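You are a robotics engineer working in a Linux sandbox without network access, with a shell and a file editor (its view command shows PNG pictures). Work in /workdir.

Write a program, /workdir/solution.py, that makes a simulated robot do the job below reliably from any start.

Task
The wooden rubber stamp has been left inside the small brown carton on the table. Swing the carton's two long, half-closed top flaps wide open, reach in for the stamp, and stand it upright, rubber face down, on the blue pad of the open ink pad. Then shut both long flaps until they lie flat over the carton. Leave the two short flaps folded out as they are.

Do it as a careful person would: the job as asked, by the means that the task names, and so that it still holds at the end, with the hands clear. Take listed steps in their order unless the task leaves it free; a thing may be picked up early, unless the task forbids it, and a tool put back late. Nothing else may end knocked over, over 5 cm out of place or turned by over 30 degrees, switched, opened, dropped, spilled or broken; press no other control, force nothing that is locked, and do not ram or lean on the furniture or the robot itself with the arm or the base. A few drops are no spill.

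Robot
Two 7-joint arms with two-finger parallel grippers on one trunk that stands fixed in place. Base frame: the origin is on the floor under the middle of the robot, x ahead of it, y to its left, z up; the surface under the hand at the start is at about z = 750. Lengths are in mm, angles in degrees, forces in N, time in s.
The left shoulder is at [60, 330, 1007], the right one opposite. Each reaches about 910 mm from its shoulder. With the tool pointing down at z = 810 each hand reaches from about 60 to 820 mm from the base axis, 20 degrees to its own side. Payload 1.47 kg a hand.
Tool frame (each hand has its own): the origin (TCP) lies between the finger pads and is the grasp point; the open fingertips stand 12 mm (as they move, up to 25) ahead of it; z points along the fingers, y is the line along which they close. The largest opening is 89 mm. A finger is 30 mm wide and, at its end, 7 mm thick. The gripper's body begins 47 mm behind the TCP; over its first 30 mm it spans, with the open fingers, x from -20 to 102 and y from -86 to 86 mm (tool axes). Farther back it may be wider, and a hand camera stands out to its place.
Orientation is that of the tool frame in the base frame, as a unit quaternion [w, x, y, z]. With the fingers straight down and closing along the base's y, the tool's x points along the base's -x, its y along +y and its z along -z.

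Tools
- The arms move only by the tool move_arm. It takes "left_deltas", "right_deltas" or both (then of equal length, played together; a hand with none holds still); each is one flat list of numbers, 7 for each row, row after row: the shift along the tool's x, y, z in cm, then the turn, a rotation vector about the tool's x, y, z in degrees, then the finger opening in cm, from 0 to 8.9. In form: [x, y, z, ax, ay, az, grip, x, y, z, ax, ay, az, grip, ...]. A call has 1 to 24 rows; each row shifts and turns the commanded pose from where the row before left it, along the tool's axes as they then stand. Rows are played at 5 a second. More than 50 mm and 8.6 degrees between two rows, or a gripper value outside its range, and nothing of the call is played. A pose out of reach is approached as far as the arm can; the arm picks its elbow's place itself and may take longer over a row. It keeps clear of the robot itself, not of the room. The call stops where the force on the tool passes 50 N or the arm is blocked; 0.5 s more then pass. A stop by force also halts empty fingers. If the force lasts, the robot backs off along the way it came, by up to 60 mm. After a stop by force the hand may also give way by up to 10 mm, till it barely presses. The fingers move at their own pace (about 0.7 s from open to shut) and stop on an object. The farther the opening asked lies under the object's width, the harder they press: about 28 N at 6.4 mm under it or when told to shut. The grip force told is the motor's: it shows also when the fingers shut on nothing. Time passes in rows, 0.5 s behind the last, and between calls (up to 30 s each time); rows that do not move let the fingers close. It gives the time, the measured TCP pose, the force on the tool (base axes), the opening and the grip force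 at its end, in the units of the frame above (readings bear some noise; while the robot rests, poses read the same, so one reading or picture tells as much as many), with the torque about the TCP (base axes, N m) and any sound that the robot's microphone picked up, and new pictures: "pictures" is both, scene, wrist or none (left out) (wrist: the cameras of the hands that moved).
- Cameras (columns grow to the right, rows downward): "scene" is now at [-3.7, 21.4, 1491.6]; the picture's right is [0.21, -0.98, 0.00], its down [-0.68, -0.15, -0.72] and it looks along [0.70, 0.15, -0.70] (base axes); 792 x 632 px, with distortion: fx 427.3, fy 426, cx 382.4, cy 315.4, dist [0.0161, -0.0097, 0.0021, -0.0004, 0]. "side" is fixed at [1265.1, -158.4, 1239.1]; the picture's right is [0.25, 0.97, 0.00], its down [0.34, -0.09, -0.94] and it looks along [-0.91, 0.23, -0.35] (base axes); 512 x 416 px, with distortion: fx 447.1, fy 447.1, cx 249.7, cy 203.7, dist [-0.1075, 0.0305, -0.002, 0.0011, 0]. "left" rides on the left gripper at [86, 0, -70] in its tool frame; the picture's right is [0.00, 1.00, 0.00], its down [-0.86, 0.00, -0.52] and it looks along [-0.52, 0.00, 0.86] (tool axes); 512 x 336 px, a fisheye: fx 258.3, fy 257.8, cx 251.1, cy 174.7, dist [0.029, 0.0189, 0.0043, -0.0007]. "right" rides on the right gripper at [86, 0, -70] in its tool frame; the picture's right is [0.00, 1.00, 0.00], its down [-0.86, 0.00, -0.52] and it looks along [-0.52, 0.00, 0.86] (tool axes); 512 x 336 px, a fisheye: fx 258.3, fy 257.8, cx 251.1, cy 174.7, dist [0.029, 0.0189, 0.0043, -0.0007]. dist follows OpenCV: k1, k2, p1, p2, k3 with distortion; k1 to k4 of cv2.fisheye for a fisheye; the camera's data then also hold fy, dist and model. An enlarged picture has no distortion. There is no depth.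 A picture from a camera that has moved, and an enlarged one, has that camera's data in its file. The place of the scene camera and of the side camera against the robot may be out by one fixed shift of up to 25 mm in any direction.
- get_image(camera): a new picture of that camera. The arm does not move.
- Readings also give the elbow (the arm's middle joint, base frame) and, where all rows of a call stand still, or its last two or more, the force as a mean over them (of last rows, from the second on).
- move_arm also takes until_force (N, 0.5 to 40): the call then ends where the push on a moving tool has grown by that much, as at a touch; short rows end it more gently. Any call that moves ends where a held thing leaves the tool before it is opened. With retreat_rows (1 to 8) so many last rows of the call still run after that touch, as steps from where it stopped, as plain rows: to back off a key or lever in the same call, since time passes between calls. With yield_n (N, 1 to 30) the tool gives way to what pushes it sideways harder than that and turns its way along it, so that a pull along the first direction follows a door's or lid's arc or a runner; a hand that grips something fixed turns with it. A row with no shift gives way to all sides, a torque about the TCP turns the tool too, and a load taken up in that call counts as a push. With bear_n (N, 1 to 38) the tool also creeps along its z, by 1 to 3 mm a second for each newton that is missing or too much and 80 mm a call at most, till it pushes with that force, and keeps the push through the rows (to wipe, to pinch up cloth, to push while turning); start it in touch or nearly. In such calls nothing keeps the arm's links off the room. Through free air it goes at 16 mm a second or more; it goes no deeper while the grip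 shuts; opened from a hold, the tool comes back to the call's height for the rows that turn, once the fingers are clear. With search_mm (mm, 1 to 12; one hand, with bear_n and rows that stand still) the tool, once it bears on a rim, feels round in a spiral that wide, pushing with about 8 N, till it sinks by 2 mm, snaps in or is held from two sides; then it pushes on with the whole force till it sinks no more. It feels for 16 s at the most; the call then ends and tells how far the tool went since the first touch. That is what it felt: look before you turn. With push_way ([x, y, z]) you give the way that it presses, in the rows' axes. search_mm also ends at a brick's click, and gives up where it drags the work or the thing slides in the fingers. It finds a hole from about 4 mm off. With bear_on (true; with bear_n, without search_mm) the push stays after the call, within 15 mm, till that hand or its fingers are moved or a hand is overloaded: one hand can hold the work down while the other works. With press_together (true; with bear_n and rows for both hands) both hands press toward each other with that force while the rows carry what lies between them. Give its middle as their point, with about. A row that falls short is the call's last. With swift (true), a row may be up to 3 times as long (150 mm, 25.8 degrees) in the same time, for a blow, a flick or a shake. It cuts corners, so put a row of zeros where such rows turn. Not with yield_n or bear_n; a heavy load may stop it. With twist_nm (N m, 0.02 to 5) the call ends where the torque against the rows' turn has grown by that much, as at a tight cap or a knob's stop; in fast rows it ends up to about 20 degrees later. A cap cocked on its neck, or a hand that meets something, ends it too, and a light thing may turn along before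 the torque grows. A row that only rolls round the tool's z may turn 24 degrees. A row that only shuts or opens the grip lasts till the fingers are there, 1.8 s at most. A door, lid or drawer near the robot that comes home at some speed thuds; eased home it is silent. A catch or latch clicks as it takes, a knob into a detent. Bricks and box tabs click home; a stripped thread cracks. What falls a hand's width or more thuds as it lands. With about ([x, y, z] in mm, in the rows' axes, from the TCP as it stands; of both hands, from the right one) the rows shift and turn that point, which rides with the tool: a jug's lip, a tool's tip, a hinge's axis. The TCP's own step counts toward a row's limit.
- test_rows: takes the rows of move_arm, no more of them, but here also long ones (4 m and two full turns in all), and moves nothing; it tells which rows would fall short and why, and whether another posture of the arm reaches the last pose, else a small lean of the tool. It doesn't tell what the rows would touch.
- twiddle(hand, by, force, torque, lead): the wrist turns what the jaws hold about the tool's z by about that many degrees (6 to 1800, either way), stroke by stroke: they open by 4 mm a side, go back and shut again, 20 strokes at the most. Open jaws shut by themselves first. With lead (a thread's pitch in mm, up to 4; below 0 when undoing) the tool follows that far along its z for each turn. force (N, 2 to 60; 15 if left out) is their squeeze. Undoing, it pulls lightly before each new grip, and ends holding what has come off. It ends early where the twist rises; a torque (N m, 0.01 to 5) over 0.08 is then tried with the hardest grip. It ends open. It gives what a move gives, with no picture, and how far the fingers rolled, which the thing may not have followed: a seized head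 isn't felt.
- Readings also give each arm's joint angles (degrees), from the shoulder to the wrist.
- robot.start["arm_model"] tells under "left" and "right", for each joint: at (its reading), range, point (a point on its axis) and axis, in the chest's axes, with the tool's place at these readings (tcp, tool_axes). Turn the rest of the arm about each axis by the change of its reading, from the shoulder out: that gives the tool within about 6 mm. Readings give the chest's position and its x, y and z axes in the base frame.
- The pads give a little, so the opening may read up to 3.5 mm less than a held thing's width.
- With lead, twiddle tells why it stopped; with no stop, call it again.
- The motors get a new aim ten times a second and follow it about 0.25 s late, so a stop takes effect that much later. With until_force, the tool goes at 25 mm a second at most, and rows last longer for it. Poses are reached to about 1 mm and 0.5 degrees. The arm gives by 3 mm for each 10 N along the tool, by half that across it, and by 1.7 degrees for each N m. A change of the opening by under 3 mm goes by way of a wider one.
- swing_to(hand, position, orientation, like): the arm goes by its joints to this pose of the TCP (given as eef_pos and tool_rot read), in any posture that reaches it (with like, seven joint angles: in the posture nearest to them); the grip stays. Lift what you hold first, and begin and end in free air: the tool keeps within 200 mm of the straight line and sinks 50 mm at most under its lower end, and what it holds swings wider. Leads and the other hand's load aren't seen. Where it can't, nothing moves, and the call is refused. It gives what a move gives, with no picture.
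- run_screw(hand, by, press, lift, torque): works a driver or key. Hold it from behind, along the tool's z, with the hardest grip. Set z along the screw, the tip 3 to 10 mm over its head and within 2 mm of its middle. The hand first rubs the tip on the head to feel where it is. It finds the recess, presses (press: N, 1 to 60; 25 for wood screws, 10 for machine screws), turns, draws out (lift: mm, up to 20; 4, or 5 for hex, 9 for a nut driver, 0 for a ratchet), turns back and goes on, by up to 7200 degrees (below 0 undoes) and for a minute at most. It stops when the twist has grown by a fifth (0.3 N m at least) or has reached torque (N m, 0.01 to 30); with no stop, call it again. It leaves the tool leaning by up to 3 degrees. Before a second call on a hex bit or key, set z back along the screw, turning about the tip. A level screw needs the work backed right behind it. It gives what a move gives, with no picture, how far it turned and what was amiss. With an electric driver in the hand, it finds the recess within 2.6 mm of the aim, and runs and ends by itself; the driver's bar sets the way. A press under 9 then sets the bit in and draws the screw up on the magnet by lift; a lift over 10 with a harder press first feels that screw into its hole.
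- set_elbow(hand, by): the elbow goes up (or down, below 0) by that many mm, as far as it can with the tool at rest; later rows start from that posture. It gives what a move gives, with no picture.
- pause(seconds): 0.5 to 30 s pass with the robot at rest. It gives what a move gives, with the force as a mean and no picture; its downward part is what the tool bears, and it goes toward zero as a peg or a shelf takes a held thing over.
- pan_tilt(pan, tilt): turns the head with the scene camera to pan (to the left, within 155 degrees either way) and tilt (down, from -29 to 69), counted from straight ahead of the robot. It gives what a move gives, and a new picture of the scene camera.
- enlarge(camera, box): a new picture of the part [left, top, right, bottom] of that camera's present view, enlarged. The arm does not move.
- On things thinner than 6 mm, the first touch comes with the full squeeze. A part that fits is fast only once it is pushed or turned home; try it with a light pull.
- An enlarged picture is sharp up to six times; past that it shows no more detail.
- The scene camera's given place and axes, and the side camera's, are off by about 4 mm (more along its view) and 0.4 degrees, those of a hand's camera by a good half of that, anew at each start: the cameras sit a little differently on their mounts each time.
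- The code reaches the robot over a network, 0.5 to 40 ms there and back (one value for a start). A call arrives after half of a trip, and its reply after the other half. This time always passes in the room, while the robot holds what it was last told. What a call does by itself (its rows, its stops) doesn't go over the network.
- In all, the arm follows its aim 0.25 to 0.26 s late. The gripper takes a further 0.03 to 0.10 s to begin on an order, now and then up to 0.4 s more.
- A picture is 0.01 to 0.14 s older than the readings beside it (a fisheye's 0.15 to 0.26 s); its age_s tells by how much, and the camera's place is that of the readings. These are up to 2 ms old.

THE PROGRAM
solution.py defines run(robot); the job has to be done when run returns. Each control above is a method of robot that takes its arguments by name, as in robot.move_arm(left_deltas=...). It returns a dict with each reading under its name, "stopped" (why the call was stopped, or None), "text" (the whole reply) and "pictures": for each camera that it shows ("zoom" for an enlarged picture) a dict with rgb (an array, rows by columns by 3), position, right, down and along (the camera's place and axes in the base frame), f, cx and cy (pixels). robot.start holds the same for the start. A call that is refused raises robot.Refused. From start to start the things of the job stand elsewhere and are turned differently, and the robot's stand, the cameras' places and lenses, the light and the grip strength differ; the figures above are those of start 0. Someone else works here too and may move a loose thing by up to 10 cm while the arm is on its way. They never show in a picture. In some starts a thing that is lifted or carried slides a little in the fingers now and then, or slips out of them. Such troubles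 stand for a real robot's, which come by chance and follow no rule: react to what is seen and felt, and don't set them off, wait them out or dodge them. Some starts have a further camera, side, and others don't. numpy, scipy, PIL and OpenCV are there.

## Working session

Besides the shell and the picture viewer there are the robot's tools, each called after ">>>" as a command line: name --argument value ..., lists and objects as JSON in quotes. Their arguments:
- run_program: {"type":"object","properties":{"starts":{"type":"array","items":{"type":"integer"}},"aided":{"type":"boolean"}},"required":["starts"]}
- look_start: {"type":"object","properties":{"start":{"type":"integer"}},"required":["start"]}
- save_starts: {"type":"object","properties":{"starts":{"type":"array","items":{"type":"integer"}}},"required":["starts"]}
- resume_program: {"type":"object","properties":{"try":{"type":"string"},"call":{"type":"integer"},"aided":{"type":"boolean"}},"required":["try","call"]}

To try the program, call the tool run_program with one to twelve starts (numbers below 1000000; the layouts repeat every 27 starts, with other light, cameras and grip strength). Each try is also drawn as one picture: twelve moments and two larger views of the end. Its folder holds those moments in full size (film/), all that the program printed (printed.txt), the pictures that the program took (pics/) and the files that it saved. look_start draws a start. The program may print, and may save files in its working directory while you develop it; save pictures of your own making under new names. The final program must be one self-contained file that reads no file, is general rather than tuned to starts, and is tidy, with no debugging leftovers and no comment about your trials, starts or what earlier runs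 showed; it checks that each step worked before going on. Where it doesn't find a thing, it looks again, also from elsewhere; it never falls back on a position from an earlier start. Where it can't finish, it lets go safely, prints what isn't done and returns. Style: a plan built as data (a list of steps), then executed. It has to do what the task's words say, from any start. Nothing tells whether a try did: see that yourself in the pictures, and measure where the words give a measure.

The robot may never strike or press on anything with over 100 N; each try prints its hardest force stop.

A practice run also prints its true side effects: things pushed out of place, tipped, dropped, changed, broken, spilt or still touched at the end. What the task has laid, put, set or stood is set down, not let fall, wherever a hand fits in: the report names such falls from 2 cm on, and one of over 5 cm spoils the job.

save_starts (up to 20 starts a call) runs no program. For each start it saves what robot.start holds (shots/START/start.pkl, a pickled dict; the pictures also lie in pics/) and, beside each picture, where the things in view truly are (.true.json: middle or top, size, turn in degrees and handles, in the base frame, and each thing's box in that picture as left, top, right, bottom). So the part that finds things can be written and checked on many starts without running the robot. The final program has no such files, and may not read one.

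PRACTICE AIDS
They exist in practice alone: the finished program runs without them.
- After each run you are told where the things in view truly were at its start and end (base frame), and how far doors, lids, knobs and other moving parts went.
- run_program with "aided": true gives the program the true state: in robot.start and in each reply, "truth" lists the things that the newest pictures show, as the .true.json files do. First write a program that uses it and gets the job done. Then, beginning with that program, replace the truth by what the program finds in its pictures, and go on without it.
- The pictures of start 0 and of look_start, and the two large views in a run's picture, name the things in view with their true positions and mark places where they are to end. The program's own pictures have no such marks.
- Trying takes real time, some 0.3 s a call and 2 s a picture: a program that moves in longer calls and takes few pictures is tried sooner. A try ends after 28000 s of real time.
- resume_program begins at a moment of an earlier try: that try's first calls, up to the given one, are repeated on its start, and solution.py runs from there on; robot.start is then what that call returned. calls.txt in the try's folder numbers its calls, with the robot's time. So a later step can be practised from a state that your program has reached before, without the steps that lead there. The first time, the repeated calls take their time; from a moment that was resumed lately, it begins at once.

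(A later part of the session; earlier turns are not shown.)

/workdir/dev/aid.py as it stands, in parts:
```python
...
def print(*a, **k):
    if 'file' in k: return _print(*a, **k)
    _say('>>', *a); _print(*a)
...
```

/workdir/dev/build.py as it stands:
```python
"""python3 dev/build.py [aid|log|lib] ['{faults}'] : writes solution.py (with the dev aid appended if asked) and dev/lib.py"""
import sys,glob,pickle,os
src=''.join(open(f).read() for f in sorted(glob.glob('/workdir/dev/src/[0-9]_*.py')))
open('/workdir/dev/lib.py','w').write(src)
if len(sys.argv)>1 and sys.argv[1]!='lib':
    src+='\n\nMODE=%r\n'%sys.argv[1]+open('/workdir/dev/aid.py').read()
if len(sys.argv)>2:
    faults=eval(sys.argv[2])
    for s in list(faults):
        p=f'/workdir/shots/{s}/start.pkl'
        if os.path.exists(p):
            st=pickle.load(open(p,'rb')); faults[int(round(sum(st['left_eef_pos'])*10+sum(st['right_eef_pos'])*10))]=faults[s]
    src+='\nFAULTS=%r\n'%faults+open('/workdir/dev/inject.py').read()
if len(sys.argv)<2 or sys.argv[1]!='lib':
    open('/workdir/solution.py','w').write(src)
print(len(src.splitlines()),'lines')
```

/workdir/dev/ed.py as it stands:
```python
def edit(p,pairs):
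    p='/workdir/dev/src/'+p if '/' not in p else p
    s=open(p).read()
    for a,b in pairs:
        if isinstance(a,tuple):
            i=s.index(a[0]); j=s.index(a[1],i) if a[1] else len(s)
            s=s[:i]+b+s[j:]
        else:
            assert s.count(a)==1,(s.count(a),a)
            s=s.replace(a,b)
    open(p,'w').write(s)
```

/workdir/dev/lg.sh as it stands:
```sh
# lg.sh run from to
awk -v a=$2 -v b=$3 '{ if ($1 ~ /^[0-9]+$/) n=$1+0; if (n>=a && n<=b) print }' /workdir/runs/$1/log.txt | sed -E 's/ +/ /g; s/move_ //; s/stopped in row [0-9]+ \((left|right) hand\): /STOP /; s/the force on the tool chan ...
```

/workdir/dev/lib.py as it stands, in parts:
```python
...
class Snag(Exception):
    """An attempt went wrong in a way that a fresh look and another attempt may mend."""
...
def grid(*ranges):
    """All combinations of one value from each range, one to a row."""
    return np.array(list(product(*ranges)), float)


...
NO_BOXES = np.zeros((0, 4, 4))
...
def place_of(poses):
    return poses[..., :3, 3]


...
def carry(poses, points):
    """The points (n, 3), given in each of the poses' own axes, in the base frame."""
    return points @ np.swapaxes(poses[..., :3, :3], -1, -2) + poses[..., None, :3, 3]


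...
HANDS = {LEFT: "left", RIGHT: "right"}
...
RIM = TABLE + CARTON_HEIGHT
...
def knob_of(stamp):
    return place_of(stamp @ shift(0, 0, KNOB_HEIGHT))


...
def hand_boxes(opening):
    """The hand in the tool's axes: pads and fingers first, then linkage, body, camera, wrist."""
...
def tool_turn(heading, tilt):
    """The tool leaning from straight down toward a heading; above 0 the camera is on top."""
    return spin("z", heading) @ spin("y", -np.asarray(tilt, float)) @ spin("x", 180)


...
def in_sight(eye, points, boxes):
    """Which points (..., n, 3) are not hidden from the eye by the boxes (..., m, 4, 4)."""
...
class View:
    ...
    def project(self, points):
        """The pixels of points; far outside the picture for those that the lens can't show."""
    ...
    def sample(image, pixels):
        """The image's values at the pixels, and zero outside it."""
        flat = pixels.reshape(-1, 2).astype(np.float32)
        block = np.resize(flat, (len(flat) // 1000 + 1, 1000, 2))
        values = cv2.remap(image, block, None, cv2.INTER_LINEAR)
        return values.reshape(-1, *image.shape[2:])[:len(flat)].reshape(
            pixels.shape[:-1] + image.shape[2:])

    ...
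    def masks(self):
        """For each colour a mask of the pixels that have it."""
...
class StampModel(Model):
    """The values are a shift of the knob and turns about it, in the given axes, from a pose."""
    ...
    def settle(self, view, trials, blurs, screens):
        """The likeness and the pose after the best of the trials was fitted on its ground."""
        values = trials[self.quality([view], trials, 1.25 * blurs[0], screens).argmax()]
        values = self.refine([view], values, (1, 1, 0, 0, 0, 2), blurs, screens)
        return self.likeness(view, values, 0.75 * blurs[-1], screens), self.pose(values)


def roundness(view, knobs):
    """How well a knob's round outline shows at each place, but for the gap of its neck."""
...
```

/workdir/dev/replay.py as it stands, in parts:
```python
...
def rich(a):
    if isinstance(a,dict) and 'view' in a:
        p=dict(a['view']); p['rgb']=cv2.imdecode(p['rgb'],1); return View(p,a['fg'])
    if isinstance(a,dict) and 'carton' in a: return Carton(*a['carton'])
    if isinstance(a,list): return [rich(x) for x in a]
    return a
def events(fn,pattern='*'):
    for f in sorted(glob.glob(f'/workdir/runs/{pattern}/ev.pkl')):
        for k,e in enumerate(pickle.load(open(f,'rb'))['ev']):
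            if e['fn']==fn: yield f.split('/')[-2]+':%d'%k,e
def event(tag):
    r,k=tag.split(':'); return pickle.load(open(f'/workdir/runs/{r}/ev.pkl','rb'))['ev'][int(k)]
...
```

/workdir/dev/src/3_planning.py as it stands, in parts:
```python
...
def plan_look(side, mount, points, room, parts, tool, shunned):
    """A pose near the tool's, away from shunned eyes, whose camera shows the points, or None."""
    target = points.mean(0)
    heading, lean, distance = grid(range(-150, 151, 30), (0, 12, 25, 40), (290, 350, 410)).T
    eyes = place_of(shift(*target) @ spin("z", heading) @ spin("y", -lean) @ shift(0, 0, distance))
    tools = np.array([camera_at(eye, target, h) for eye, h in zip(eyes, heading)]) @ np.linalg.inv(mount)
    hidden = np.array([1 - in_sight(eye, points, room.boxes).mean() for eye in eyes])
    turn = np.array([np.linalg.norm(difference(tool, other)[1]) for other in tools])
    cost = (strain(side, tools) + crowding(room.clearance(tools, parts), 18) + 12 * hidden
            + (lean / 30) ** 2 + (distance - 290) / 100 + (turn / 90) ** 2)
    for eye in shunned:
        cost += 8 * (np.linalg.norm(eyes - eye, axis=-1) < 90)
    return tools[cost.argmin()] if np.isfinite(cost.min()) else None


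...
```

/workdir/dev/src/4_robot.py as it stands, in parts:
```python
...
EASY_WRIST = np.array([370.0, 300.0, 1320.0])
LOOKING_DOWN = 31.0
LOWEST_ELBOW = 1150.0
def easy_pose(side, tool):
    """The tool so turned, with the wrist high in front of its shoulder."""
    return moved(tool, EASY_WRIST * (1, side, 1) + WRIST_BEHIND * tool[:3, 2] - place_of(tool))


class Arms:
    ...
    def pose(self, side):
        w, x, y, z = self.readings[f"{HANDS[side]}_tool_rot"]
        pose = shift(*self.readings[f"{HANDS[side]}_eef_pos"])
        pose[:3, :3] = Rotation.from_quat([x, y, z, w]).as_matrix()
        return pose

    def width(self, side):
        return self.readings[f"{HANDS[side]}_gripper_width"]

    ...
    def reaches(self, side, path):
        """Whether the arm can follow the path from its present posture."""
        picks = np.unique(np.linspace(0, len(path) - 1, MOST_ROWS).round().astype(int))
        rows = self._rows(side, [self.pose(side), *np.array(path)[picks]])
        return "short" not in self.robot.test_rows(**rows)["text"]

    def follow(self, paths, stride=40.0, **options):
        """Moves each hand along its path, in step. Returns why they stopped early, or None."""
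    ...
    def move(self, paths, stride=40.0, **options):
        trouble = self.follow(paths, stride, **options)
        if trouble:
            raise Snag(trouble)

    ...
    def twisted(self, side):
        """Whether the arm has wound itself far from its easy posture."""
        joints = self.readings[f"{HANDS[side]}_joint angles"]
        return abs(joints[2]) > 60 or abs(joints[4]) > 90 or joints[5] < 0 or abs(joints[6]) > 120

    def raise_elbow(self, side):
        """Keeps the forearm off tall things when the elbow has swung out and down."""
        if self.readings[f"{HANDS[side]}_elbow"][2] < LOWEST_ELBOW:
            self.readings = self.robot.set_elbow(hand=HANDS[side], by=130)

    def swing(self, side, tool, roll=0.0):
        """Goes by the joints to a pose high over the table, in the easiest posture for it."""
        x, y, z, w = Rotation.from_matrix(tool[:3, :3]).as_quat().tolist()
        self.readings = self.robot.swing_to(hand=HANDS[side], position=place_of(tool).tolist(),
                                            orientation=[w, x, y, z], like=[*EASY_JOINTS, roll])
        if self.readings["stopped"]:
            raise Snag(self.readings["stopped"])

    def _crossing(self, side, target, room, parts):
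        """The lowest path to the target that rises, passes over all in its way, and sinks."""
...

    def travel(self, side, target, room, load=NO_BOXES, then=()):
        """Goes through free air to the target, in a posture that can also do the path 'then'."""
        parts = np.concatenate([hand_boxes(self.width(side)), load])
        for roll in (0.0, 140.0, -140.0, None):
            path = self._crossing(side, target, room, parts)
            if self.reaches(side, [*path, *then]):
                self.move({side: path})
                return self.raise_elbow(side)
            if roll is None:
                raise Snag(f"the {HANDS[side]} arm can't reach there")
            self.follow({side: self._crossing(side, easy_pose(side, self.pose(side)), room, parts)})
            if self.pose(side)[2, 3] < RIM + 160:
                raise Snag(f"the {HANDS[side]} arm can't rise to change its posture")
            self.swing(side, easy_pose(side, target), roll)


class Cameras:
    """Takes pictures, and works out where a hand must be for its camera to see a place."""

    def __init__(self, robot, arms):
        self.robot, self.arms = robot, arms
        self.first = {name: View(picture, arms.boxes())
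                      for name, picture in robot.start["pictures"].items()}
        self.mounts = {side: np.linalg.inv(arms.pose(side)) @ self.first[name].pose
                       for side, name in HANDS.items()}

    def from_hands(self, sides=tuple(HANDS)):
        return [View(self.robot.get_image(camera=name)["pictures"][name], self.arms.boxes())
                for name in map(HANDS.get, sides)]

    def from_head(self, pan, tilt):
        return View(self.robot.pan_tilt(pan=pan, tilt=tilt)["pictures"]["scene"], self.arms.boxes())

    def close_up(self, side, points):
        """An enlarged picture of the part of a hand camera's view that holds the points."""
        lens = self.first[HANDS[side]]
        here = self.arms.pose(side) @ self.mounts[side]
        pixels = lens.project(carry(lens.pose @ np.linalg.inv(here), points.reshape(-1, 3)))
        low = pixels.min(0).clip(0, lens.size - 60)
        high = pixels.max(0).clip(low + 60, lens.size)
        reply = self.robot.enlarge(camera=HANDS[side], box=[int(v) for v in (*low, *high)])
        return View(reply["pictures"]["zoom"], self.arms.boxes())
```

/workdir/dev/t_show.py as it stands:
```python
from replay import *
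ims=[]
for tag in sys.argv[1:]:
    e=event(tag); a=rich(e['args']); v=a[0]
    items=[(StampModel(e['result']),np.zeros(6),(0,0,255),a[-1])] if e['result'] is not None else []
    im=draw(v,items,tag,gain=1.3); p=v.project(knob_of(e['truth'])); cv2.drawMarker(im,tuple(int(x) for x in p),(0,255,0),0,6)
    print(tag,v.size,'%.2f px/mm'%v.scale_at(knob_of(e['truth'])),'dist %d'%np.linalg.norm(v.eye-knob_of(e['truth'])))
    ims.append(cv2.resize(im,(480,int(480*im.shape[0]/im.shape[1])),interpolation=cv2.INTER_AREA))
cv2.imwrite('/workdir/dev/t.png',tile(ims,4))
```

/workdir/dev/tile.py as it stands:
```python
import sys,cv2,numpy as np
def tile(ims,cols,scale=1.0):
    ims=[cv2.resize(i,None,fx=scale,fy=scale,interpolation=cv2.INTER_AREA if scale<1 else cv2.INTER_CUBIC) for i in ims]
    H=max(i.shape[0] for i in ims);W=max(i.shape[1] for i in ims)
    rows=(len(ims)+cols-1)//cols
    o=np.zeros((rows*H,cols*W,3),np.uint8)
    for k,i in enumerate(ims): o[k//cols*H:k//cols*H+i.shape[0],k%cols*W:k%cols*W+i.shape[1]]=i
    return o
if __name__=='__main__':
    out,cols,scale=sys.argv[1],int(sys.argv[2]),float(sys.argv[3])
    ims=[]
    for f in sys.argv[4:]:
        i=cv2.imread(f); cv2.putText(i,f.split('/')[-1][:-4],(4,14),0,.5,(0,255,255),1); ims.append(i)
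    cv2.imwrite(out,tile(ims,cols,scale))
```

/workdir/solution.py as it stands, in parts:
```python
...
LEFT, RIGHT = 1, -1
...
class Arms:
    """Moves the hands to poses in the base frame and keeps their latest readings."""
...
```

```bash
cd /workdir/dev; cat replay.py; export OMP_NUM_THREADS=1 OPENBLAS_NUM_THREADS=1; python3 build.py lib; cat > t_flap.py <<'E'
from replay import *
for tag in sys.argv[1:]:
    e=event(tag); a=rich(e['args']); v,near,reach,grounds,screens=a
    t=e['truth']; print(tag,'truth knob',knob_of(t),'near',near,reach, e['raw']['rubber stamp'])
    for f,h in grounds:
        loc=carry(np.linalg.inv(f),knob_of(t)[None])[0]
        print('  ground',place_of(f).round(),f[:3,2].round(2),h,'knob local',loc.round(1))
    k=knob_of(t)[None]
    print('roundness',roundness(v,k),'in_sight',in_sight(v.eye,k,screens),'unh',v.sample(v.unhidden,v.project(k)),'cloth',v.sample(v.masks['cloth'],v.project(k)))
    m=StampModel(t); print('lik at truth',m.settle(v,grid(*[[0]]*5,range(0,360,8)),(1.2,0.9,0.6),screens)[0])
E
python3 t_flap.py 020_start4:15 020_start4:16
```

```text
import sys,pickle,glob,time
sys.path.insert(0,'/workdir/dev')
import lib
from lib import *
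from tile import tile
np.set_printoptions(precision=1,suppress=True,linewidth=200)
def rich(a):
    if isinstance(a,dict) and 'view' in a:
        p=dict(a['view']); p['rgb']=cv2.imdecode(p['rgb'],1); return View(p,a['fg'])
    if isinstance(a,dict) and 'carton' in a: return Carton(*a['carton'])
    if isinstance(a,list): return [rich(x) for x in a]
    return a
def events(fn,pattern='*'):
    for f in sorted(glob.glob(f'/workdir/runs/{pattern}/ev.pkl')):
        for k,e in enumerate(pickle.load(open(f,'rb'))['ev']):
            if e['fn']==fn: yield f.split('/')[-2]+':%d'%k,e
def event(tag):
    r,k=tag.split(':'); return pickle.load(open(f'/workdir/runs/{r}/ev.pkl','rb'))['ev'][int(k)]
def perr(r,t):
    return min((difference(t,r@spin('z',a)) for a in (0,180)),key=lambda e:np.linalg.norm(e[1]))
def draw(view,items,text='',gain=1.0,scale=1):
    im=(view.picture['rgb'][...,::-1]*gain).clip(0,255).astype(np.uint8).copy()
    im[view.unhidden==0]=(im[view.unhidden==0]*0.7+(60,0,0)).astype(np.uint8)
    im=cv2.resize(im,None,fx=scale,fy=scale,interpolation=cv2.INTER_CUBIC)
    for model,values,col,screens in items:
        p=view.project(model.strokes(values,view.eye))[::2][model.visible(view,values,screens)]
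        for u in (p+.5)*scale-.5: cv2.circle(im,tuple(int(x) for x in u.round()),1,col,-1)
    cv2.putText(im,text,(4,14),0,.5,(0,255,255),1); return im
1708 lines
020_start4:15 truth knob [651.  75. 950.] near [653.5  44.6 917.4] 125 {'name': 'rubber stamp', 'centre': [651.0, 78.0, 930.0], 'size': [62.0, 32.0, 72.0], 'yaw': -81.0, 'tilt': 10, 'foot_top_z': [889.0, 971.0], 'handles': [[651.0, 75.0, 950.0]], 'n': 93}
  ground [625. 219. 764.] [0. 0. 1.] [55. 36.] knob local [-146.1   -5.4  186. ]
  ground [  0.   0. 750.] [0. 0. 1.] [inf inf] knob local [651.  75. 200.]
  ground [653. -88. 754.] [0. 0. 1.] [125.  90.] knob local [ -2.6 162.9 196. ]
  ground [653.  45. 891.] [-0.  -0.3  1. ] [140.5  59.5] knob local [-2.6 44.5 48.7]
  ground [ 652. -220.  891.] [0.  0.3 1. ] [140.5  59.5] knob local [   2.6 -270.2  133.1]
  ground [817. -89. 882.] [-0.2  0.   1. ] [ 55.5 101.5] knob local [ 152.7 -162.9   96. ]
  ground [488. -87. 882.] [ 0.2 -0.   1. ] [ 55.5 101.5] knob local [147.5 162.9  95.1]
roundness [0.4] in_sight [ True] unh [1.] cloth [0.]
lik at truth 0.34065297855385523
020_start4:16 truth knob [651.  75. 950.] near [653.5  44.6 917.4] 125 {'name': 'rubber stamp', 'centre': [651.0, 78.0, 930.0], 'size': [62.0, 32.0, 72.0], 'yaw': -81.0, 'tilt': 10, 'foot_top_z': [889.0, 971.0], 'handles': [[651.0, 75.0, 950.0]], 'n': 96}
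  ground [625. 219. 764.] [0. 0. 1.] [55. 36.] knob local [-146.1   -5.4  186. ]
  ground [  0.   0. 750.] [0. 0. 1.] [inf inf] knob local [651.  75. 200.]
  ground [653. -88. 754.] [0. 0. 1.] [125.  90.] knob local [ -2.6 162.9 196. ]
  ground [653.  45. 891.] [-0.  -0.3  1. ] [140.5  59.5] knob local [-2.6 44.5 48.7]
  ground [ 652. -220.  891.] [0.  0.3 1. ] [140.5  59.5] knob local [   2.6 -270.2  133.1]
  ground [817. -89. 882.] [-0.2  0.   1. ] [ 55.5 101.5] knob local [ 152.7 -162.9   96. ]
  ground [488. -87. 882.] [ 0.2 -0.   1. ] [ 55.5 101.5] knob local [147.5 162.9  95.1]
roundness [0.5] in_sight [ True] unh [1.] cloth [0.]
lik at truth 0.3014536490913395
```

```bash
cd /workdir/dev; bash lg.sh 020_start9 60 260 140 | grep -v "^ [0-9]* [0-9]*s [lr] .* F0\.[0-9] J.* e1[2-3][0-9][0-9] $" | head -90
```

```text
 fit_carton 8 err (([-1.1, 0.1, -0.2, 0.1, 2.8]), ([600. , -39. , 0. , 165.9, 166.2])) 1.6s
 track_stamp 9 err [-0.6 -0.3 0. ] [0. 0. 0.2] 0.4s
 track_stamp 10 err [ 0.3 -0.1 0. ] [ 0. 0. -0.9] 0.6s
 68 123s l [598 -39 814] h0 t30 w48.1 F0.3 J [ 35 34 1 103 -47 25 76] e1218 knob[-0.2 -0.3 5. ] ax[ 50. -0. -87.] tilt 0
 69 124s l [598 -39 815] h0 t30 w30.3 F0.5 J [ 35 34 1 103 -47 25 77] e1220 knob[-0.3 -0.2 5.1] ax[ 50. -0. -87.] tilt 0
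 70 126s l [596 -38 967] h0 t30 w30.3 F0.9 J [ 31 20 9 100 -34 40 60] e1263 knob[-1.1 0.5 5.3] ax[ 50. -0. -86.] tilt 0
 71 128s l [591 0 994] h0 t29 w30.3 F0.3 J [ 28 13 9 105 -30 41 55] e1278 knob[-0.5 -0.2 5.5] ax[ 50. 0. -87.] tilt 0
 72 129s l [590 0 993] h0 t59 w30.3 F1.0 J [ 38 10 0 117 -91 32 113] e1289 knob[-0.6 0.2 4.8] ax[ 51. 0. -86.] tilt 30
 73 131s l [590 0 994] h0 t59 w60.4 F1.2 J [ 38 10 0 117 -91 32 113] e1289 heard: thud
INJECT drop at [590 0 994] h0 t59
>> stand the stamp on the ink pad: injected drop
 77 136s l [555 19 955] h-29 t31 w88.8 F1.2 J [ 18 6 14 125 -8 18 9] e1291 
 find_stamp 11 err [ 0.5 1.6 -1. ] [-1. -1.1 -0. ] q0.46 2.7s
INJECT refuse
 drag -1 [524 -28 809] h0 t0 [69.6 -7.9 0. ]
 85 157s r [524 -28 808] h0 t0 w0.1 F0.5 J [ 19 28 15 108 -10 45 40] e1243 STOP force
 86 159s r [539 -30 808] h0 t0 w0.1 F3.4 J [ 19 30 15 105 -10 46 39] e1234 
 MOVED rubber stamp [511.0, -38.0, 769.0] [524.0, -39.0, 769.0] -60.0 89 since 85
 87 160s r [551 -31 808] h0 t0 w0.1 F3.6 J [ 19 32 14 102 -11 47 38] e1230 
 MOVED rubber stamp [524.0, -39.0, 769.0] [535.0, -40.0, 769.0] -59.0 89 since 86
 88 162s r [566 -33 808] h0 t0 w0.1 F2.9 J [ 18 34 14 99 -11 49 37] e1224 
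 MOVED rubber stamp [535.0, -40.0, 769.0] [548.0, -41.0, 769.0] -59.0 89 since 87
 89 163s r [580 -36 808] h0 t0 w0.1 F3.2 J [ 18 35 14 96 -11 50 36] e1215 
 MOVED rubber stamp [548.0, -41.0, 769.0] [560.0, -44.0, 769.0] -59.0 89 since 88
 90 165s r [593 -36 808] h0 t0 w0.1 F4.0 J [ 18 37 14 92 -11 51 35] e1210 
 MOVED rubber stamp [560.0, -44.0, 769.0] [570.0, -44.0, 769.0] -59.0 89 since 89
 fit_carton 12 err (([-1.1, 0. , -0.2, 1. , 2.7]), ([600. , -39. , 0. , 166. , 166.3])) 1.6s
 find_stamp 13 err [-1. 2. 1.8] [ 1.9 0.5 -0. ] q0.32 5.0s
 find_stamp 14 err [-2.1 2.2 1.8] [1.9 0.8 0. ] q0.30 4.3s
 109 215s l [552 -51 938] h-133 t20 w48.1 F1.1 J [ 16 37 21 74 8 75 -102] e1212 
 fit_carton 15 err (([ 0.5, 3.7, -0.2, 1. , 2.7]), ([600. , -39. , 0. , 166. , 166.3])) 1.3s
 track_stamp 16 err [1.2 2.2 1.8] [1.9 0.8 0. ] 0.4s
 113 222s l [552 -52 832] h-134 t21 w48.1 F0.3 J [ 16 44 20 81 7 63 -105] e1183 
 track_stamp 17 err [0.8 0.8 1.8] [ 1.9 0.1 -0. ] 0.6s
 115 225s l [555 -51 787] h-133 t21 w48.1 F0.9 J [ 16 48 20 82 7 57 -107] e1168 knob[-2.7 -0.2 16.9] ax[91. 27. 30.] tilt 89
 116 226s l [555 -51 787] h-133 t21 w30.3 F1.1 J [ 16 48 20 82 7 57 -107] e1168 knob[-2.8 -0.3 16.8] ax[90. 27. 35.] tilt 89
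 117 229s l [551 -51 938] h-133 t20 w30.3 F0.8 J [ 15 37 23 74 7 75 -102] e1210 knob[-3.2 0.3 16.9] ax[90. 27. 35.] tilt 89
 120 236s l [583 268 935] h15 t20 w0.1 F0.7 J [ 5 2 4 127 -16 33 37] e1298 STOP the held thing left the tool; the commanded pose is now the 
>> stand the stamp on the ink pad: STOP the held thing left the tool; the commanded pose is now the measured one
 123 239s l [542 269 956] h0 t30 w88.8 F1.6 J [ 6 -12 1 144 -13 17 19] e1307 
 find_stamp 18 err [-47.6 -6.2 -1. ] [ 0.8 -88. 0.8] q0.22 1.7s
 126 243s l [ 541 268 1076] h0 t31 w88.8 F1.1 J [ 9 -21 0 132 -8 38 14] e1300 
 find_stamp 19 err [-45.9 -5.9 -1. ] [ 0.8 -83.9 0.7] q0.27 1.8s
 find_stamp 20 err [ 13.7 -414.9 140.6] [-95.2 101.1 -7.2] q0.21 5.0s
 find_stamp 21 err [ 6.8 -363.1 23.8] [-44.5 -11.9 78.5] q0.21 5.4s
 135 265s l [ 568 118 1102] h-29 t31 w88.8 F1.3 J [ -5 -10 25 116 13 42 -17] e1304 
 find_stamp 22 err [ 58.7 -158.5 -16. ] [ 87.3 25.6 -25.6] q0.19 5.4s
 find_stamp 23 err [ 50.5 -159.7 -16. ] [ 76.2 57.1 -57.1] q0.21 5.5s
 141 280s r [ 560 -168 1100] h0 t30 w89.0 F1.0 J [ 5 -13 15 120 -10 44 26] e1305 
 find_stamp 24 err [ -12.4 -368.8 145.2] [-56. -28.4 59.7] q0.24 5.5s
 144 288s r [ 560 -170 1217] h0 t31 w89.0 F1.0 J [ 5 -11 15 99 -9 62 22] e1304 
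 find_stamp 25 err [ 162.2 -533.6 164.3] [-86. -85.8 24. ] q0.20 6.1s
 find_stamp 26 err [ 249.6 -234.2 161.9] [-53.5 -2.1 72.7] q0.32 5.2s
 152 306s l [ 644 35 1115] h-30 t56 w88.8 F1.2 J [-39 10 66 116 -23 5 14] e1291 
 find_stamp 27 err [ 128. -272.2 19.8] [-97.6 -80.5 26.6] q0.24 5.3s
 find_stamp 28 err [ 53.6 -443.7 146.9] [-49.1 26.5 -63. ] q0.23 5.0s
 find_stamp 29 err [ -2.9 -231.9 162.2] [-52.8 -1.4 72.9] q0.19 4.9s
 162 332s swing l [ 504 301 1096] h0 t31 w88.8 F1.0 J [ 9 -30 -4 135 -7 43 10] e1288 
 168 336s l [ 420 300 1076] h0 t30 w88.8 F1.3 J [ 9 -48 -2 150 -7 48 10] e1243 
 find_stamp 30 err [-0.9 1.6 -1. ] [ 1. -0.2 0. ] q0.46 1.6s
 fit_pad 31 err None 0.3s
 171 341s l [622 202 971] h-29 t55 w88.8 F1.3 J [111 -27 -96 140 8 -17 -39] e1265 
 fit_pad 32 err [-2.5 1.3 0. ] [ 0. 0. -0.3] 0.3s
 174 366s l [452 292 933] h-125 t18 w88.8 F1.2 J [ 67 -27 -49 142 -45 60 -82] e1284 
 track_stamp 33 err [ 1.8 3.8 -1. ] [ 1. -0.7 0. ] 0.6s
 track_stamp 34 err [ 2. 2.4 -1. ] [ 1. 0.5 -0. ] 0.4s
 179 376s l [455 294 783] h-126 t18 w47.8 F0.4 J [ 72 10 -62 150 -27 19 -90] e1290 knob[ 6.5 -1.2 15.9] ax[ 95. 0. -32.] tilt 89
 180 377s l [454 294 783] h-126 t18 w31.3 F1.1 J [ 72 10 -62 150 -27 19 -90] e1290 knob[ 6.2 0.1 15.9] ax[ 93. 4. -37.] tilt 89
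 181 380s l [454 292 934] h-126 t18 w31.3 F1.0 J [ 71 -28 -52 140 -47 62 -81] e1279 knob[ 6.3 0.1 16.1] ax[ 95. 0. -32.] tilt 89
 183 384s l [653 230 915] h-45 t69 w31.3 F0.7 J [ 108 -68 -103 132 -8 -10 -69] e1101 knob[ 6.5 0.5 16.3] ax[ 95. 4. -31.] tilt 1
 184 387s set_e l [653 230 915] h-45 t69 w31.3 F1.0 J [ 108 -68 -105 132 -16 -10 -62] e1102 knob[ 6.3 0.6 16.2] ax[ 95. 4. -32.] tilt 1
 185 393s l [693 184 844] h-45 t70 w31.3 F1.0 J [ 123 -78 -112 120 -18 -15 -66] e1047 knob[ 6.2 -0.3 16. ] ax[ 94. 1. -34.] tilt 1
 fit_held_stamp 35 err [ 0.6 0.8 -6.6] [-5.4 0.4 0.1] 1.2s
 fit_pad 36 err [-0.3 -2.4 0. ] [0. 0. 2.2] 0.3s
 187 396s l [708 181 856] h-46 t71 w31.3 F1.4 J [ 125 -80 -111 118 -19 -15 -67] e1041 STOP the arm was blocked (forearm on something outside
 188 398s l [650 228 913] h-45 t70 w30.8 F0.6 J [ 108 -70 -105 132 -18 -10 -61] e1099 knob[ 4. 0.1 15.9] ax[ 92. 13. -37.] tilt 7
>> stand the stamp on the ink pad: STOP the arm was blocked (forearm on something outside); the commanded pose is now the measured one
 190 400s l [619 203 972] h-29 t56 w30.8 F0.8 J [110 -27 -96 141 7 -17 -38] e1264 knob[ 4.1 -0.4 15.9] ax[ 93. 10. -35.] tilt 15
 fit_pad 37 err [-3.3 0.7 0. ] [ 0. 0. -1.7] 0.3s
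 193 425s l [579 278 942] h0 t13 w30.8 F0.4 J [ 144 -32 -127 90 -21 84 21] e1237 knob[ 4.4 0.2 15.4] ax[ 92. 16. -37.] tilt 82
 194 430s l [580 279 839] h0 t13 w30.8 F0.8 J [ 146 -38 -132 98 -26 71 24] e1214 knob[ 4.4 -0.3 16.3] ax[ 94. 11. -32.] tilt 82
 fit_held_stamp 38 err [-7. -7.1 -0.6] [-4.2 -8. -0.1] 1.5s
 196 433s l [581 278 807] h0 t13 w30.8 F0.8 J [ 148 -42 -133 98 -30 69 24] e1200 knob[ 4.5 0.2 15.4] ax[ 92. 13. -37.] tilt 82
 197 436s l [583 278 782] h0 t13 w30.8 F1.4 J [ 149 -44 -135 98 -31 67 24] e1189 STOP force
 198 437s l [583 279 782] h0 t13 w51.9 F0.5 J [ 149 -44 -135 98 -31 67 24] e1189 knob[ 4.3 0.7 15.6] ax[ 94. 17. -29.] tilt 89
 find_stamp 39 err [-2.2 0.9 1.7] [-1.8 0.1 -0. ] q0.51 1.6s
 fit_pad 40 err None 0.3s
 fit_pad 41 err [-1.3 4.1 0. ] [0. 0. 0.6] 0.3s
 track_stamp 42 err [-3. 0.6 1.7] [-1.8 -0.6 0. ] 0.4s
 211 460s l [582 279 827] h-11 t18 w48.1 F1.7 J [ 155 -42 -139 90 -26 78 11] e1198 
```

```bash
cd /workdir/dev; bash lg.sh 020_start4 140 150 150; echo ...; bash lg.sh 020_start4 362 384 170; echo ...;  bash lg.sh 020_start4 578 590 170
cat > t_q.py <<'E'
from replay import *
good=[];bad=[]
for tag,e in events('find_stamp','0[12]*'):
    if e['truth'] is None or e['result'] is None: continue
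    if e['raw']['rubber stamp']['n']!=e['n']: fresh=False
    else: fresh=True
    r=e['result'][1] if isinstance(e['result'],list) else e['result']
    print
E
cd /workdir/runs; cat 01[3-9]*/log.txt 020*/log.txt | grep find_stamp | python3 -c "
import sys,re,numpy as np
g=[];b=[]
for l in sys.stdin:
    m=re.search(r'err \[(.*?)\] \[(.*?)\] q([0-9.]+)',l)
    if not m: continue
    d=np.linalg.norm(np.array(m[1].split(),float)); a=np.linalg.norm(np.array(m[2].split(),float))
    (g if d<12 and a<15 else b).append((float(m[3]),round(d),round(a)))
print(len(g),sorted(x[0] for x in g)); print(len(b),sorted(b)[-25:])
"
```

```text
 142 254s l [ 304 345 1074] h-59 t31 w88.6 F0.9 J [-22 -54 -8 146 25 86 -88] e1221 
 find_stamp 27 err [-278.6 351.8 -108.8] [ 19.9 102.1 -13.2] q0.17 1.6s
 145 259s l [342 350 956] h-120 t31 w88.6 F0.4 J [ -1 -18 -18 137 16 84 -142] e1301 
 find_stamp 28 err [-409.5 133.2 -108.8] [ -55.3 -109. -41.6] q0.18 1.7s
 148 265s l [638 495 960] h-29 t31 w89.8 F7.6 J [ -5 14 -19 109 43 45 -81] e1278 
 find_stamp 29 err [ 128.9 422.7 -108.8] [ 74.2 85.1 -43.9] q0.18 1.8s
...
 363 609s l [720 297 928] h0 t55 w88.9 F0.6 J [ 29 28 -34 123 -22 -25 32] e1245 
 find_stamp 82 err [131.6 461.9 -2.3] [-64. -2.2 25.2] q0.20 2.0s
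 366 613s r [ 554 -339 1096] h2 t32 w88.5 F0.4 J [-16 -19 10 127 23 44 -16] e1299 
 368 616s l [ 616 -69 1023] h-29 t31 w88.9 F0.3 J [32 20 5 95 -9 35 12] e1262 
 find_stamp 83 err [2.3 0.3 1.7] [-0.2 -2.1 0.8] q0.32 4.1s
 371 623s l [532 -21 987] h-29 t55 w88.9 F1.2 J [106 13 -71 139 -8 -19 20] e1290 
 find_stamp 84 err [ 1. -0.9 1.7] [-1.7 -2.1 1.4] q0.32 3.9s
INJECT refuse
 373 629s l [531 -21 987] h-29 t56 w5.7 F1.9 J [105 13 -71 139 -8 -20 20] e1286 
 375 631s l [ 601 -53 1028] h0 t35 w3.8 F0.7 J [ 92 33 -64 96 12 40 32] e1242 
 MOVED rubber stamp [691.0, -131.0, 776.0] [725.0, -167.0, 789.0] 51.0 113 since 374
 MOVED small carton back flap [651.0, -2.0, 880.0] [697.0, -40.0, 899.0] None None since 374
 fit_carton 85 err (([ -1. , 16.8, -4.7, -12. , 1.9]), ([ 697.9, -130. , 0.6, 81. , 66.1])) 1.7s
>> stand the stamp on the ink pad: the carton has moved
 379 635s l [ 612 -92 1011] h-29 t42 w4.3 F1.7 J [ 73 24 -38 104 21 15 -5] e1256 
 MOVED rubber stamp [725.0, -167.0, 789.0] [723.0, -244.0, 782.0] 39.0 105 since 378
 MOVED small carton back flap [697.0, -40.0, 899.0] [725.0, -120.0, 899.0] None None since 378
 380 637s l [ 612 -92 1011] h-29 t43 w88.8 F0.4 J [ 73 24 -38 104 21 15 -5] e1256 
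 MOVED rubber stamp [723.0, -244.0, 782.0] [722.0, -244.0, 776.0] 49.0 111 since 379
 MOVED small carton back flap [725.0, -120.0, 899.0] [726.0, -109.0, 880.0] None None since 379
 find_stamp 86 err [ 4.5 179.9 0.9] [-64.7 -0.4 24.4] q0.21 2.2s
 383 641s l [ 547 -56 1040] h-29 t56 w88.8 F0.8 J [109 12 -70 129 12 -9 4] e1289 
 find_stamp 87 err [ 62.6 157.8 -34.9] [-65.1 95.9 -46.2] q0.21 1.9s
...
 579 953s l [847 55 979] h-59 t71 w88.8 F0.7 J [ -2 58 27 57 62 36 -99] e1123 
 580 954s set_e l [847 55 978] h-59 t71 w88.8 F0.9 J [ 5 56 11 56 76 42 -102] e1126 
 find_stamp 139 err [151.9 120.5 107. ] [-82.7 -38.6 -61. ] q0.20 2.3s
 583 960s l [ 549 43 1095] h-2 t32 w88.8 F0.8 J [ 52 -6 -19 115 -16 40 46] e1302 
 585 963s r [ 847 -270 997] h0 t42 w88.5 F0.7 J [ 9 39 -6 77 -1 22 6] e1203 
 find_stamp 140 err [268.4 -9.9 -3.1] [123.7 -1.8 -49. ] q0.19 2.2s
 588 968s r [ 836 -323 924] h30 t56 w88.5 F0.9 J [-39 55 51 88 3 7 -54] e1146 
 MOVED rubber stamp [722.0, -244.0, 776.0] [713.0, -288.0, 776.0] 38.0 111 since 587
 MOVED small carton back flap [726.0, -109.0, 880.0] [739.0, -153.0, 880.0] None None since 587
 589 970s set_e r [ 837 -323 924] h30 t56 w88.5 F0.7 J [-22 45 28 82 55 16 -89] e1179 
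 find_stamp 141 err [275.1 -25. -23.2] [ 56.5 -28.6 70.4] q0.17 2.3s
194 [0.18, 0.21, 0.23, 0.23, 0.24, 0.24, 0.24, 0.24, 0.24, 0.25, 0.25, 0.25, 0.26, 0.26, 0.26, 0.26, 0.27, 0.27, 0.27, 0.27, 0.27, 0.27, 0.27, 0.28, 0.28, 0.28, 0.28, 0.28, 0.28, 0.28, 0.28, 0.28, 0.29, 0.29, 0.29, 0.29, 0.3, 0.3, 0.3, 0.3, 0.3, 0.3, 0.31, 0.31, 0.31, 0.31, 0.31, 0.31, 0.31, 0.32, 0.32, 0.32, 0.32, 0.32, 0.32, 0.32, 0.32, 0.32, 0.33, 0.33, 0.33, 0.34, 0.34, 0.34, 0.34, 0.34, 0.34, 0.34, 0.34, 0.34, 0.34, 0.34, 0.35, 0.35, 0.35, 0.35, 0.35, 0.35, 0.36, 0.36, 0.36, 0.36, 0.36, 0.36, 0.36, 0.37, 0.37, 0.37, 0.37, 0.37, 0.38, 0.38, 0.38, 0.38, 0.38, 0.38, 0.38, 0.38, 0.38, 0.38, 0.38, 0.39, 0.39, 0.39, 0.39, 0.39, 0.39, 0.39, 0.39, 0.39, 0.39, 0.39, 0.39, 0.39, 0.39, 0.4, 0.4, 0.4, 0.4, 0.4, 0.4, 0.4, 0.4, 0.4, 0.41, 0.41, 0.41, 0.41, 0.42, 0.42, 0.42, 0.42, 0.42, 0.42, 0.42, 0.42, 0.42, 0.42, 0.42, 0.42, 0.42, 0.42, 0.42, 0.43, 0.43, 0.43, 0.43, 0.43, 0.43, 0.43, 0.43, 0.43, 0.43, 0.43, 0.43, 0.43, 0.43, 0.44, 0.44, 0.44, 0.44, 0.44, 0.44, 0.44, 0.44, 0.45, 0.45, 0.45, 0.45, 0.45, 0.45, 0.46, 0.46, 0.46, 0.46, 0.46, 0.46, 0.46, 0.46, 0.46, 0.47, 0.47, 0.47, 0.47, 0.48, 0.48, 0.49, 0.49, 0.51, 0.51, 0.51, 0.52, 0.52, 0.52]
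328 [(0.32, 232, 117), (0.32, 261, 120), (0.32, 264, 120), (0.32, 379, 90), (0.33, 139, 4), (0.33, 139, 104), (0.33, 142, 104), (0.33, 177, 133), (0.33, 191, 132), (0.33, 231, 118), (0.33, 232, 118), (0.34, 141, 4), (0.34, 141, 104), (0.34, 145, 104), (0.35, 142, 104), (0.35, 146, 104), (0.36, 112, 163), (0.36, 142, 104), (0.36, 142, 104), (0.37, 111, 162), (0.37, 111, 163), (0.37, 111, 163), (0.38, 139, 104), (0.38, 140, 104), (0.39, 111, 163)]
```

```bash
cd /workdir/runs; grep -E "find_stamp [0-9]+ err \[ *-?[0-9]{2,3}\.|find_stamp [0-9]+ err \[[^]]* -?[0-9]{2,3}\.[0-9 ]*[] ]" */log.txt | grep -E "q0\.(3[1-9]|4)" | sed 's/\/log.txt:  find_stamp /:/' | awk '{print $1, $(NF-1)}' | tr '\n' ';'
```

```text
017_start0:14 r100;017_start0:15 r100;017_start0:16 r100;017_start0:17 r100;017_start0:18 r100;017_start0:19 r100;017_start0:24 r100;017_start0:28 r100;017_start4:15 r125;017_start4:21 r125;017_start4:27 r125;017_start4:31 r125;017_start4:33 r125;017_start4:40 r125;017_start4:41 r125;017_start4:60 r100;017_start4:64 r125;017_start4:67 r100;017_start4:69 r125;017_start4:71 r125;017_start4:75 r125;017_start4:81 r125;017_start4:87 r125;017_start4:91 r125;017_start4:93 r125;017_start4:97 r125;017_start4:99 r125;017_start4:105 r125;017_start4:106 r125;017_start4:107 r125;017_start4:112 r125;017_start4:117 r100;017_start9:10 r100;020_start9:26 q0.32;
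```

```bash
cd /workdir/dev; export OMP_NUM_THREADS=1 OPENBLAS_NUM_THREADS=1; grep -E "find_stamp (14|15|21|27|31|33|40) " ../runs/017_start[04]/log.txt | cut -c1-150; python3 t_show.py 020_start9:26 020_start9:19 020_start9:24 020_start4:15 017_start0:14 017_start4:15 017_start4:21 017_start4:31
```

```text
../runs/017_start0/log.txt:  find_stamp 14 err [-62.6 -68.   19.8] [ 93.2 -73.8 -33.8] q0.31 r100 3.4s
../runs/017_start0/log.txt:  find_stamp 15 err [-110.4  -17.4   -1. ] [ -0.2 162.9   1.4] q0.36 r100 3.4s
../runs/017_start0/log.txt:  find_stamp 21 err [ 1.5 -2.1 -1. ] [-1.  -2.5 -0. ] q0.40 r100 2.8s
../runs/017_start0/log.txt:  find_stamp 27 err [-8.7 -0.  19.8] [ 22.6 -11.8  87.3] q0.18 r20 1.0s
../runs/017_start0/log.txt:  find_stamp 31 err [ 0.8 -4.9 -1. ] [-1.  -1.4 -0. ] q0.25 r20 1.0s
../runs/017_start4/log.txt:  find_stamp 14 err [-100.8 -179.4   14.4] [ -3.5 103.4 -12.2] q0.25 r125 4.0s
../runs/017_start4/log.txt:  find_stamp 15 err [ -91.7 -105.4   12.8] [  1.2 102.8 -14.9] q0.38 r125 3.8s
../runs/017_start4/log.txt:  find_stamp 21 err [ -93.9 -105.3   13.2] [ -0.9 103.  -13.7] q0.36 r125 4.0s
../runs/017_start4/log.txt:  find_stamp 27 err [ -93.2 -106.2   13.1] [ -1.2 103.1 -13.6] q0.33 r125 3.6s
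../runs/017_start4/log.txt:  find_stamp 31 err [  13.6 -230.9   16.6] [-85.5  73.4  34.5] q0.31 r125 2.9s
../runs/017_start4/log.txt:  find_stamp 33 err [ -94.3 -106.    13.3] [ -1.2 103.1 -13.6] q0.36 r125 4.1s
../runs/017_start4/log.txt:  find_stamp 40 err [  40.4   17.5 -143.7] [  6.3  -7.7 -88.9] q0.31 r125 4.0s
020_start9:26 [512 512] 0.58 px/mm dist 581
020_start9:19 [512 512] 1.86 px/mm dist 433
020_start9:24 [512 512] 0.71 px/mm dist 651
020_start4:15 [512 512] 1.26 px/mm dist 258
017_start0:14 [512 512] 1.37 px/mm dist 291
017_start4:15 [512 512] 1.26 px/mm dist 256
017_start4:21 [512 512] 1.27 px/mm dist 259
017_start4:31 [512 512] 1.61 px/mm dist 203
```

View /workdir/dev/t.png

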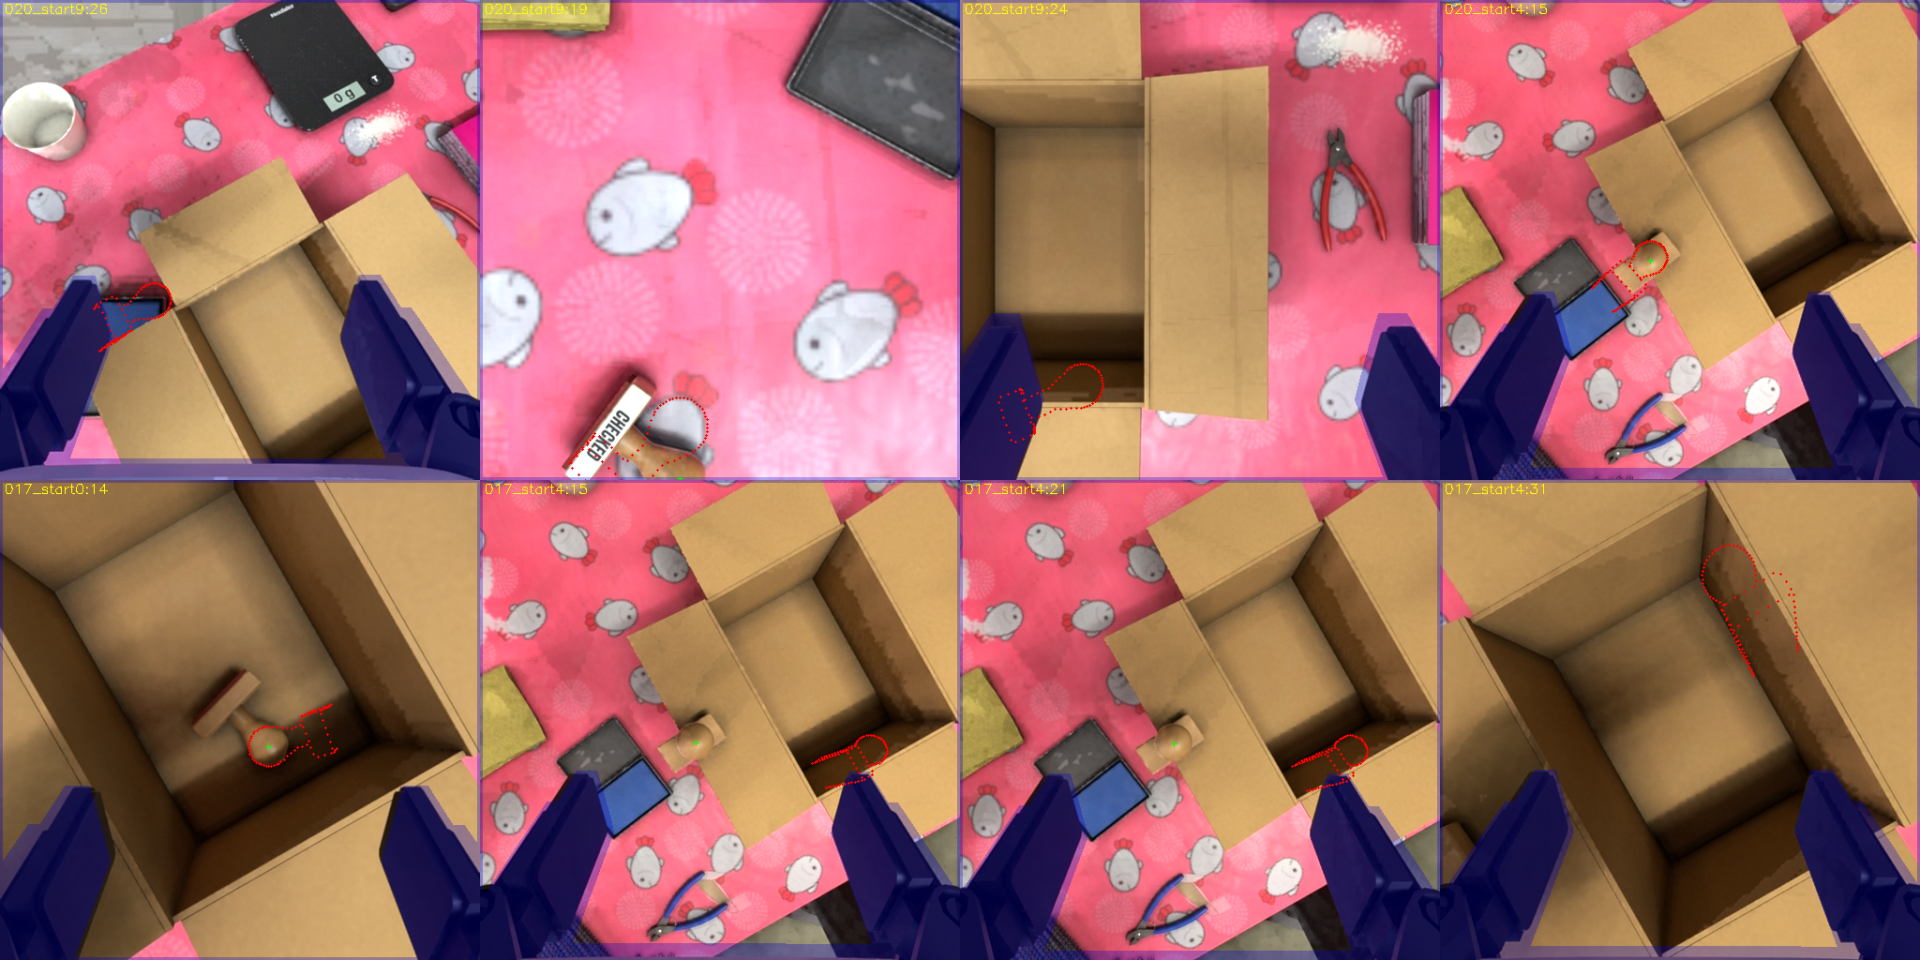

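```bash
cd /workdir/dev; export OMP_NUM_THREADS=1 OPENBLAS_NUM_THREADS=1; cat > e6.py <<'E'
from ed import edit
edit('3_planning.py',[
('''    heading, lean, distance = grid(range(-150, 151, 30), (0, 12, 25, 40), (290, 350, 410)).T
''','''    leans = (0, 12, -12, 25, -25, 40)
    heading, lean, distance = grid(range(-150, 151, 30), leans, (290, 350, 410)).T
'''),
('(lean / 30) ** 2 + (distance','((lean + 4) / 24) ** 2 + (distance'),
])
edit('4_robot.py',[
(('    def travel(','class Cameras'),'''    def _change_posture(self, side, target, roll, room, parts):
        """Rises and swings into the easy posture for a target, by way of a straight wrist if need be."""
        self.follow({side: self._crossing(side, easy_pose(side, self.pose(side)), room, parts)})
        if self.pose(side)[2, 3] < RIM + 160:
            raise Snag(f"the {HANDS[side]} arm can't rise to change its posture")
        try:
            self.swing(side, easy_pose(side, target), roll)
        except self.robot.Refused:
            for turn in (tool_turn(0, STRAIGHT_WRIST), target):
                self.swing(side, easy_pose(side, turn), roll if turn is target else 0.0)

    def travel(self, side, target, room, load=NO_BOXES, then=()):
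        """Goes through free air to the target, in a posture that can also do the path 'then'."""
        parts = np.concatenate([hand_boxes(self.width(side)), load])
        for roll in (None, 0.0, 140.0, -140.0)[self.twisted(side):]:
            if roll is not None:
                self._change_posture(side, target, roll, room, parts)
            path = self._crossing(side, target, room, parts)
            if self.reaches(side, [*path, *then]):
                self.move({side: path})
                return self.raise_elbow(side)
        raise Snag(f"the {HANDS[side]} arm can't reach there")


'''),
('LOOKING_DOWN = 31.0','LOOKING_DOWN, STRAIGHT_WRIST = 31.0, 75.0'),
])
E
python3 e6.py; grep -n "REFUSED" ../runs/020_start2/log.txt | head -5; grep -n -B8 -m1 "REFUSED" ../runs/020_start2/log.txt | cut -c1-170; head -3 ../runs/020_start2/calls.txt; wc -l ../runs/020_start2/calls.txt
```

```text
171:  REFUSED swing_to it found no way there; nothing moved
184:  REFUSED swing_to it found no way there; nothing moved
191:  REFUSED swing_to it found no way there; nothing moved
204:  REFUSED swing_to it found no way there; nothing moved
217:  REFUSED swing_to it found no way there; nothing moved
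163-  track_stamp 43 err [ 1.1 -2.8  1.8] [ 1.9 -1.   0. ]  0.6s
164-  213 422s move_ l [652 212 826] h-41 t59 w48.2 F0.8 J [ 121  -70 -118  108 -138   -2   60] e1086 
165-  track_stamp 44 err [ 1.6 -2.7  1.8] [ 1.9 -0.8  0. ]  0.6s
166-  215 426s move_ l [648 211 780] h-41 t59 w48.2 F1.2 J [ 120  -78 -119  107 -144    1   59] e1040  knob[-10.2   0.   11. ] ax[-47.   2. -88.] tilt 89
167-  216 427s move_ l [647 210 781] h-41 t59 w30.7 F2.9 J [ 120  -78 -118  107 -145    1   59] e1042  knob[-11.2   0.   10.9] ax[-47.   1. -88.] tilt 89
168-  217 429s move_ l [650 211 929] h-41 t58 w30.7 F1.1 J [ 123  -46 -121  109 -125  -13   66] e1189  knob[-11.3  -0.1  10.7] ax[-47.  -3. -88.] tilt 89
169-  test: left hand would fall short: row 2, 3, 4, 5, 6, 7 (row 2: joint 1, 5 at its end (1 is at the shoulder); short by 74.0 mm and 50.0 degrees; another posture of t
170-  219 432s move_ l [ 528  159 1194] h-41 t58 w30.7 F1.4 J [ 103   18 -120  105 -106  -62  100] e1295  knob[-11.5  -0.5  11.2] ax[-52.  -2. -86.] tilt 89
171:  REFUSED swing_to it found no way there; nothing moved
1 3.7 s swing_to
2 7.3 s swing_to
3 7.3 s get_image
356 ../runs/020_start2/calls.txt
```

```bash
cd /workdir; sed -n 217,221p runs/020_start2/calls.txt; python3 dev/build.py; cat >> solution.py <<'E'

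def run(robot):
    arms = Arms(robot); arms.openings[LEFT] = 0
    def show(t): print(t, place_of(arms.pose(LEFT)).round(), np.round(arms.readings['left_joint angles']), arms.width(LEFT))
    show('start')
    for name, turn in (('31', tool_turn(0, 31)), ('75', tool_turn(0, 75)), ('90', tool_turn(0, 90)), ('110', tool_turn(0, 110)), ('31', tool_turn(0, 31))):
        try: arms.swing(LEFT, easy_pose(LEFT, turn)); show(name)
        except robot.Refused as e: print(name, e)
E
```

```text
217 429.3 s move_arm
218 429.4 s test_rows
219 432.1 s move_arm
220 432.3 s test_rows
221 434.8 s move_arm
1717 lines
```

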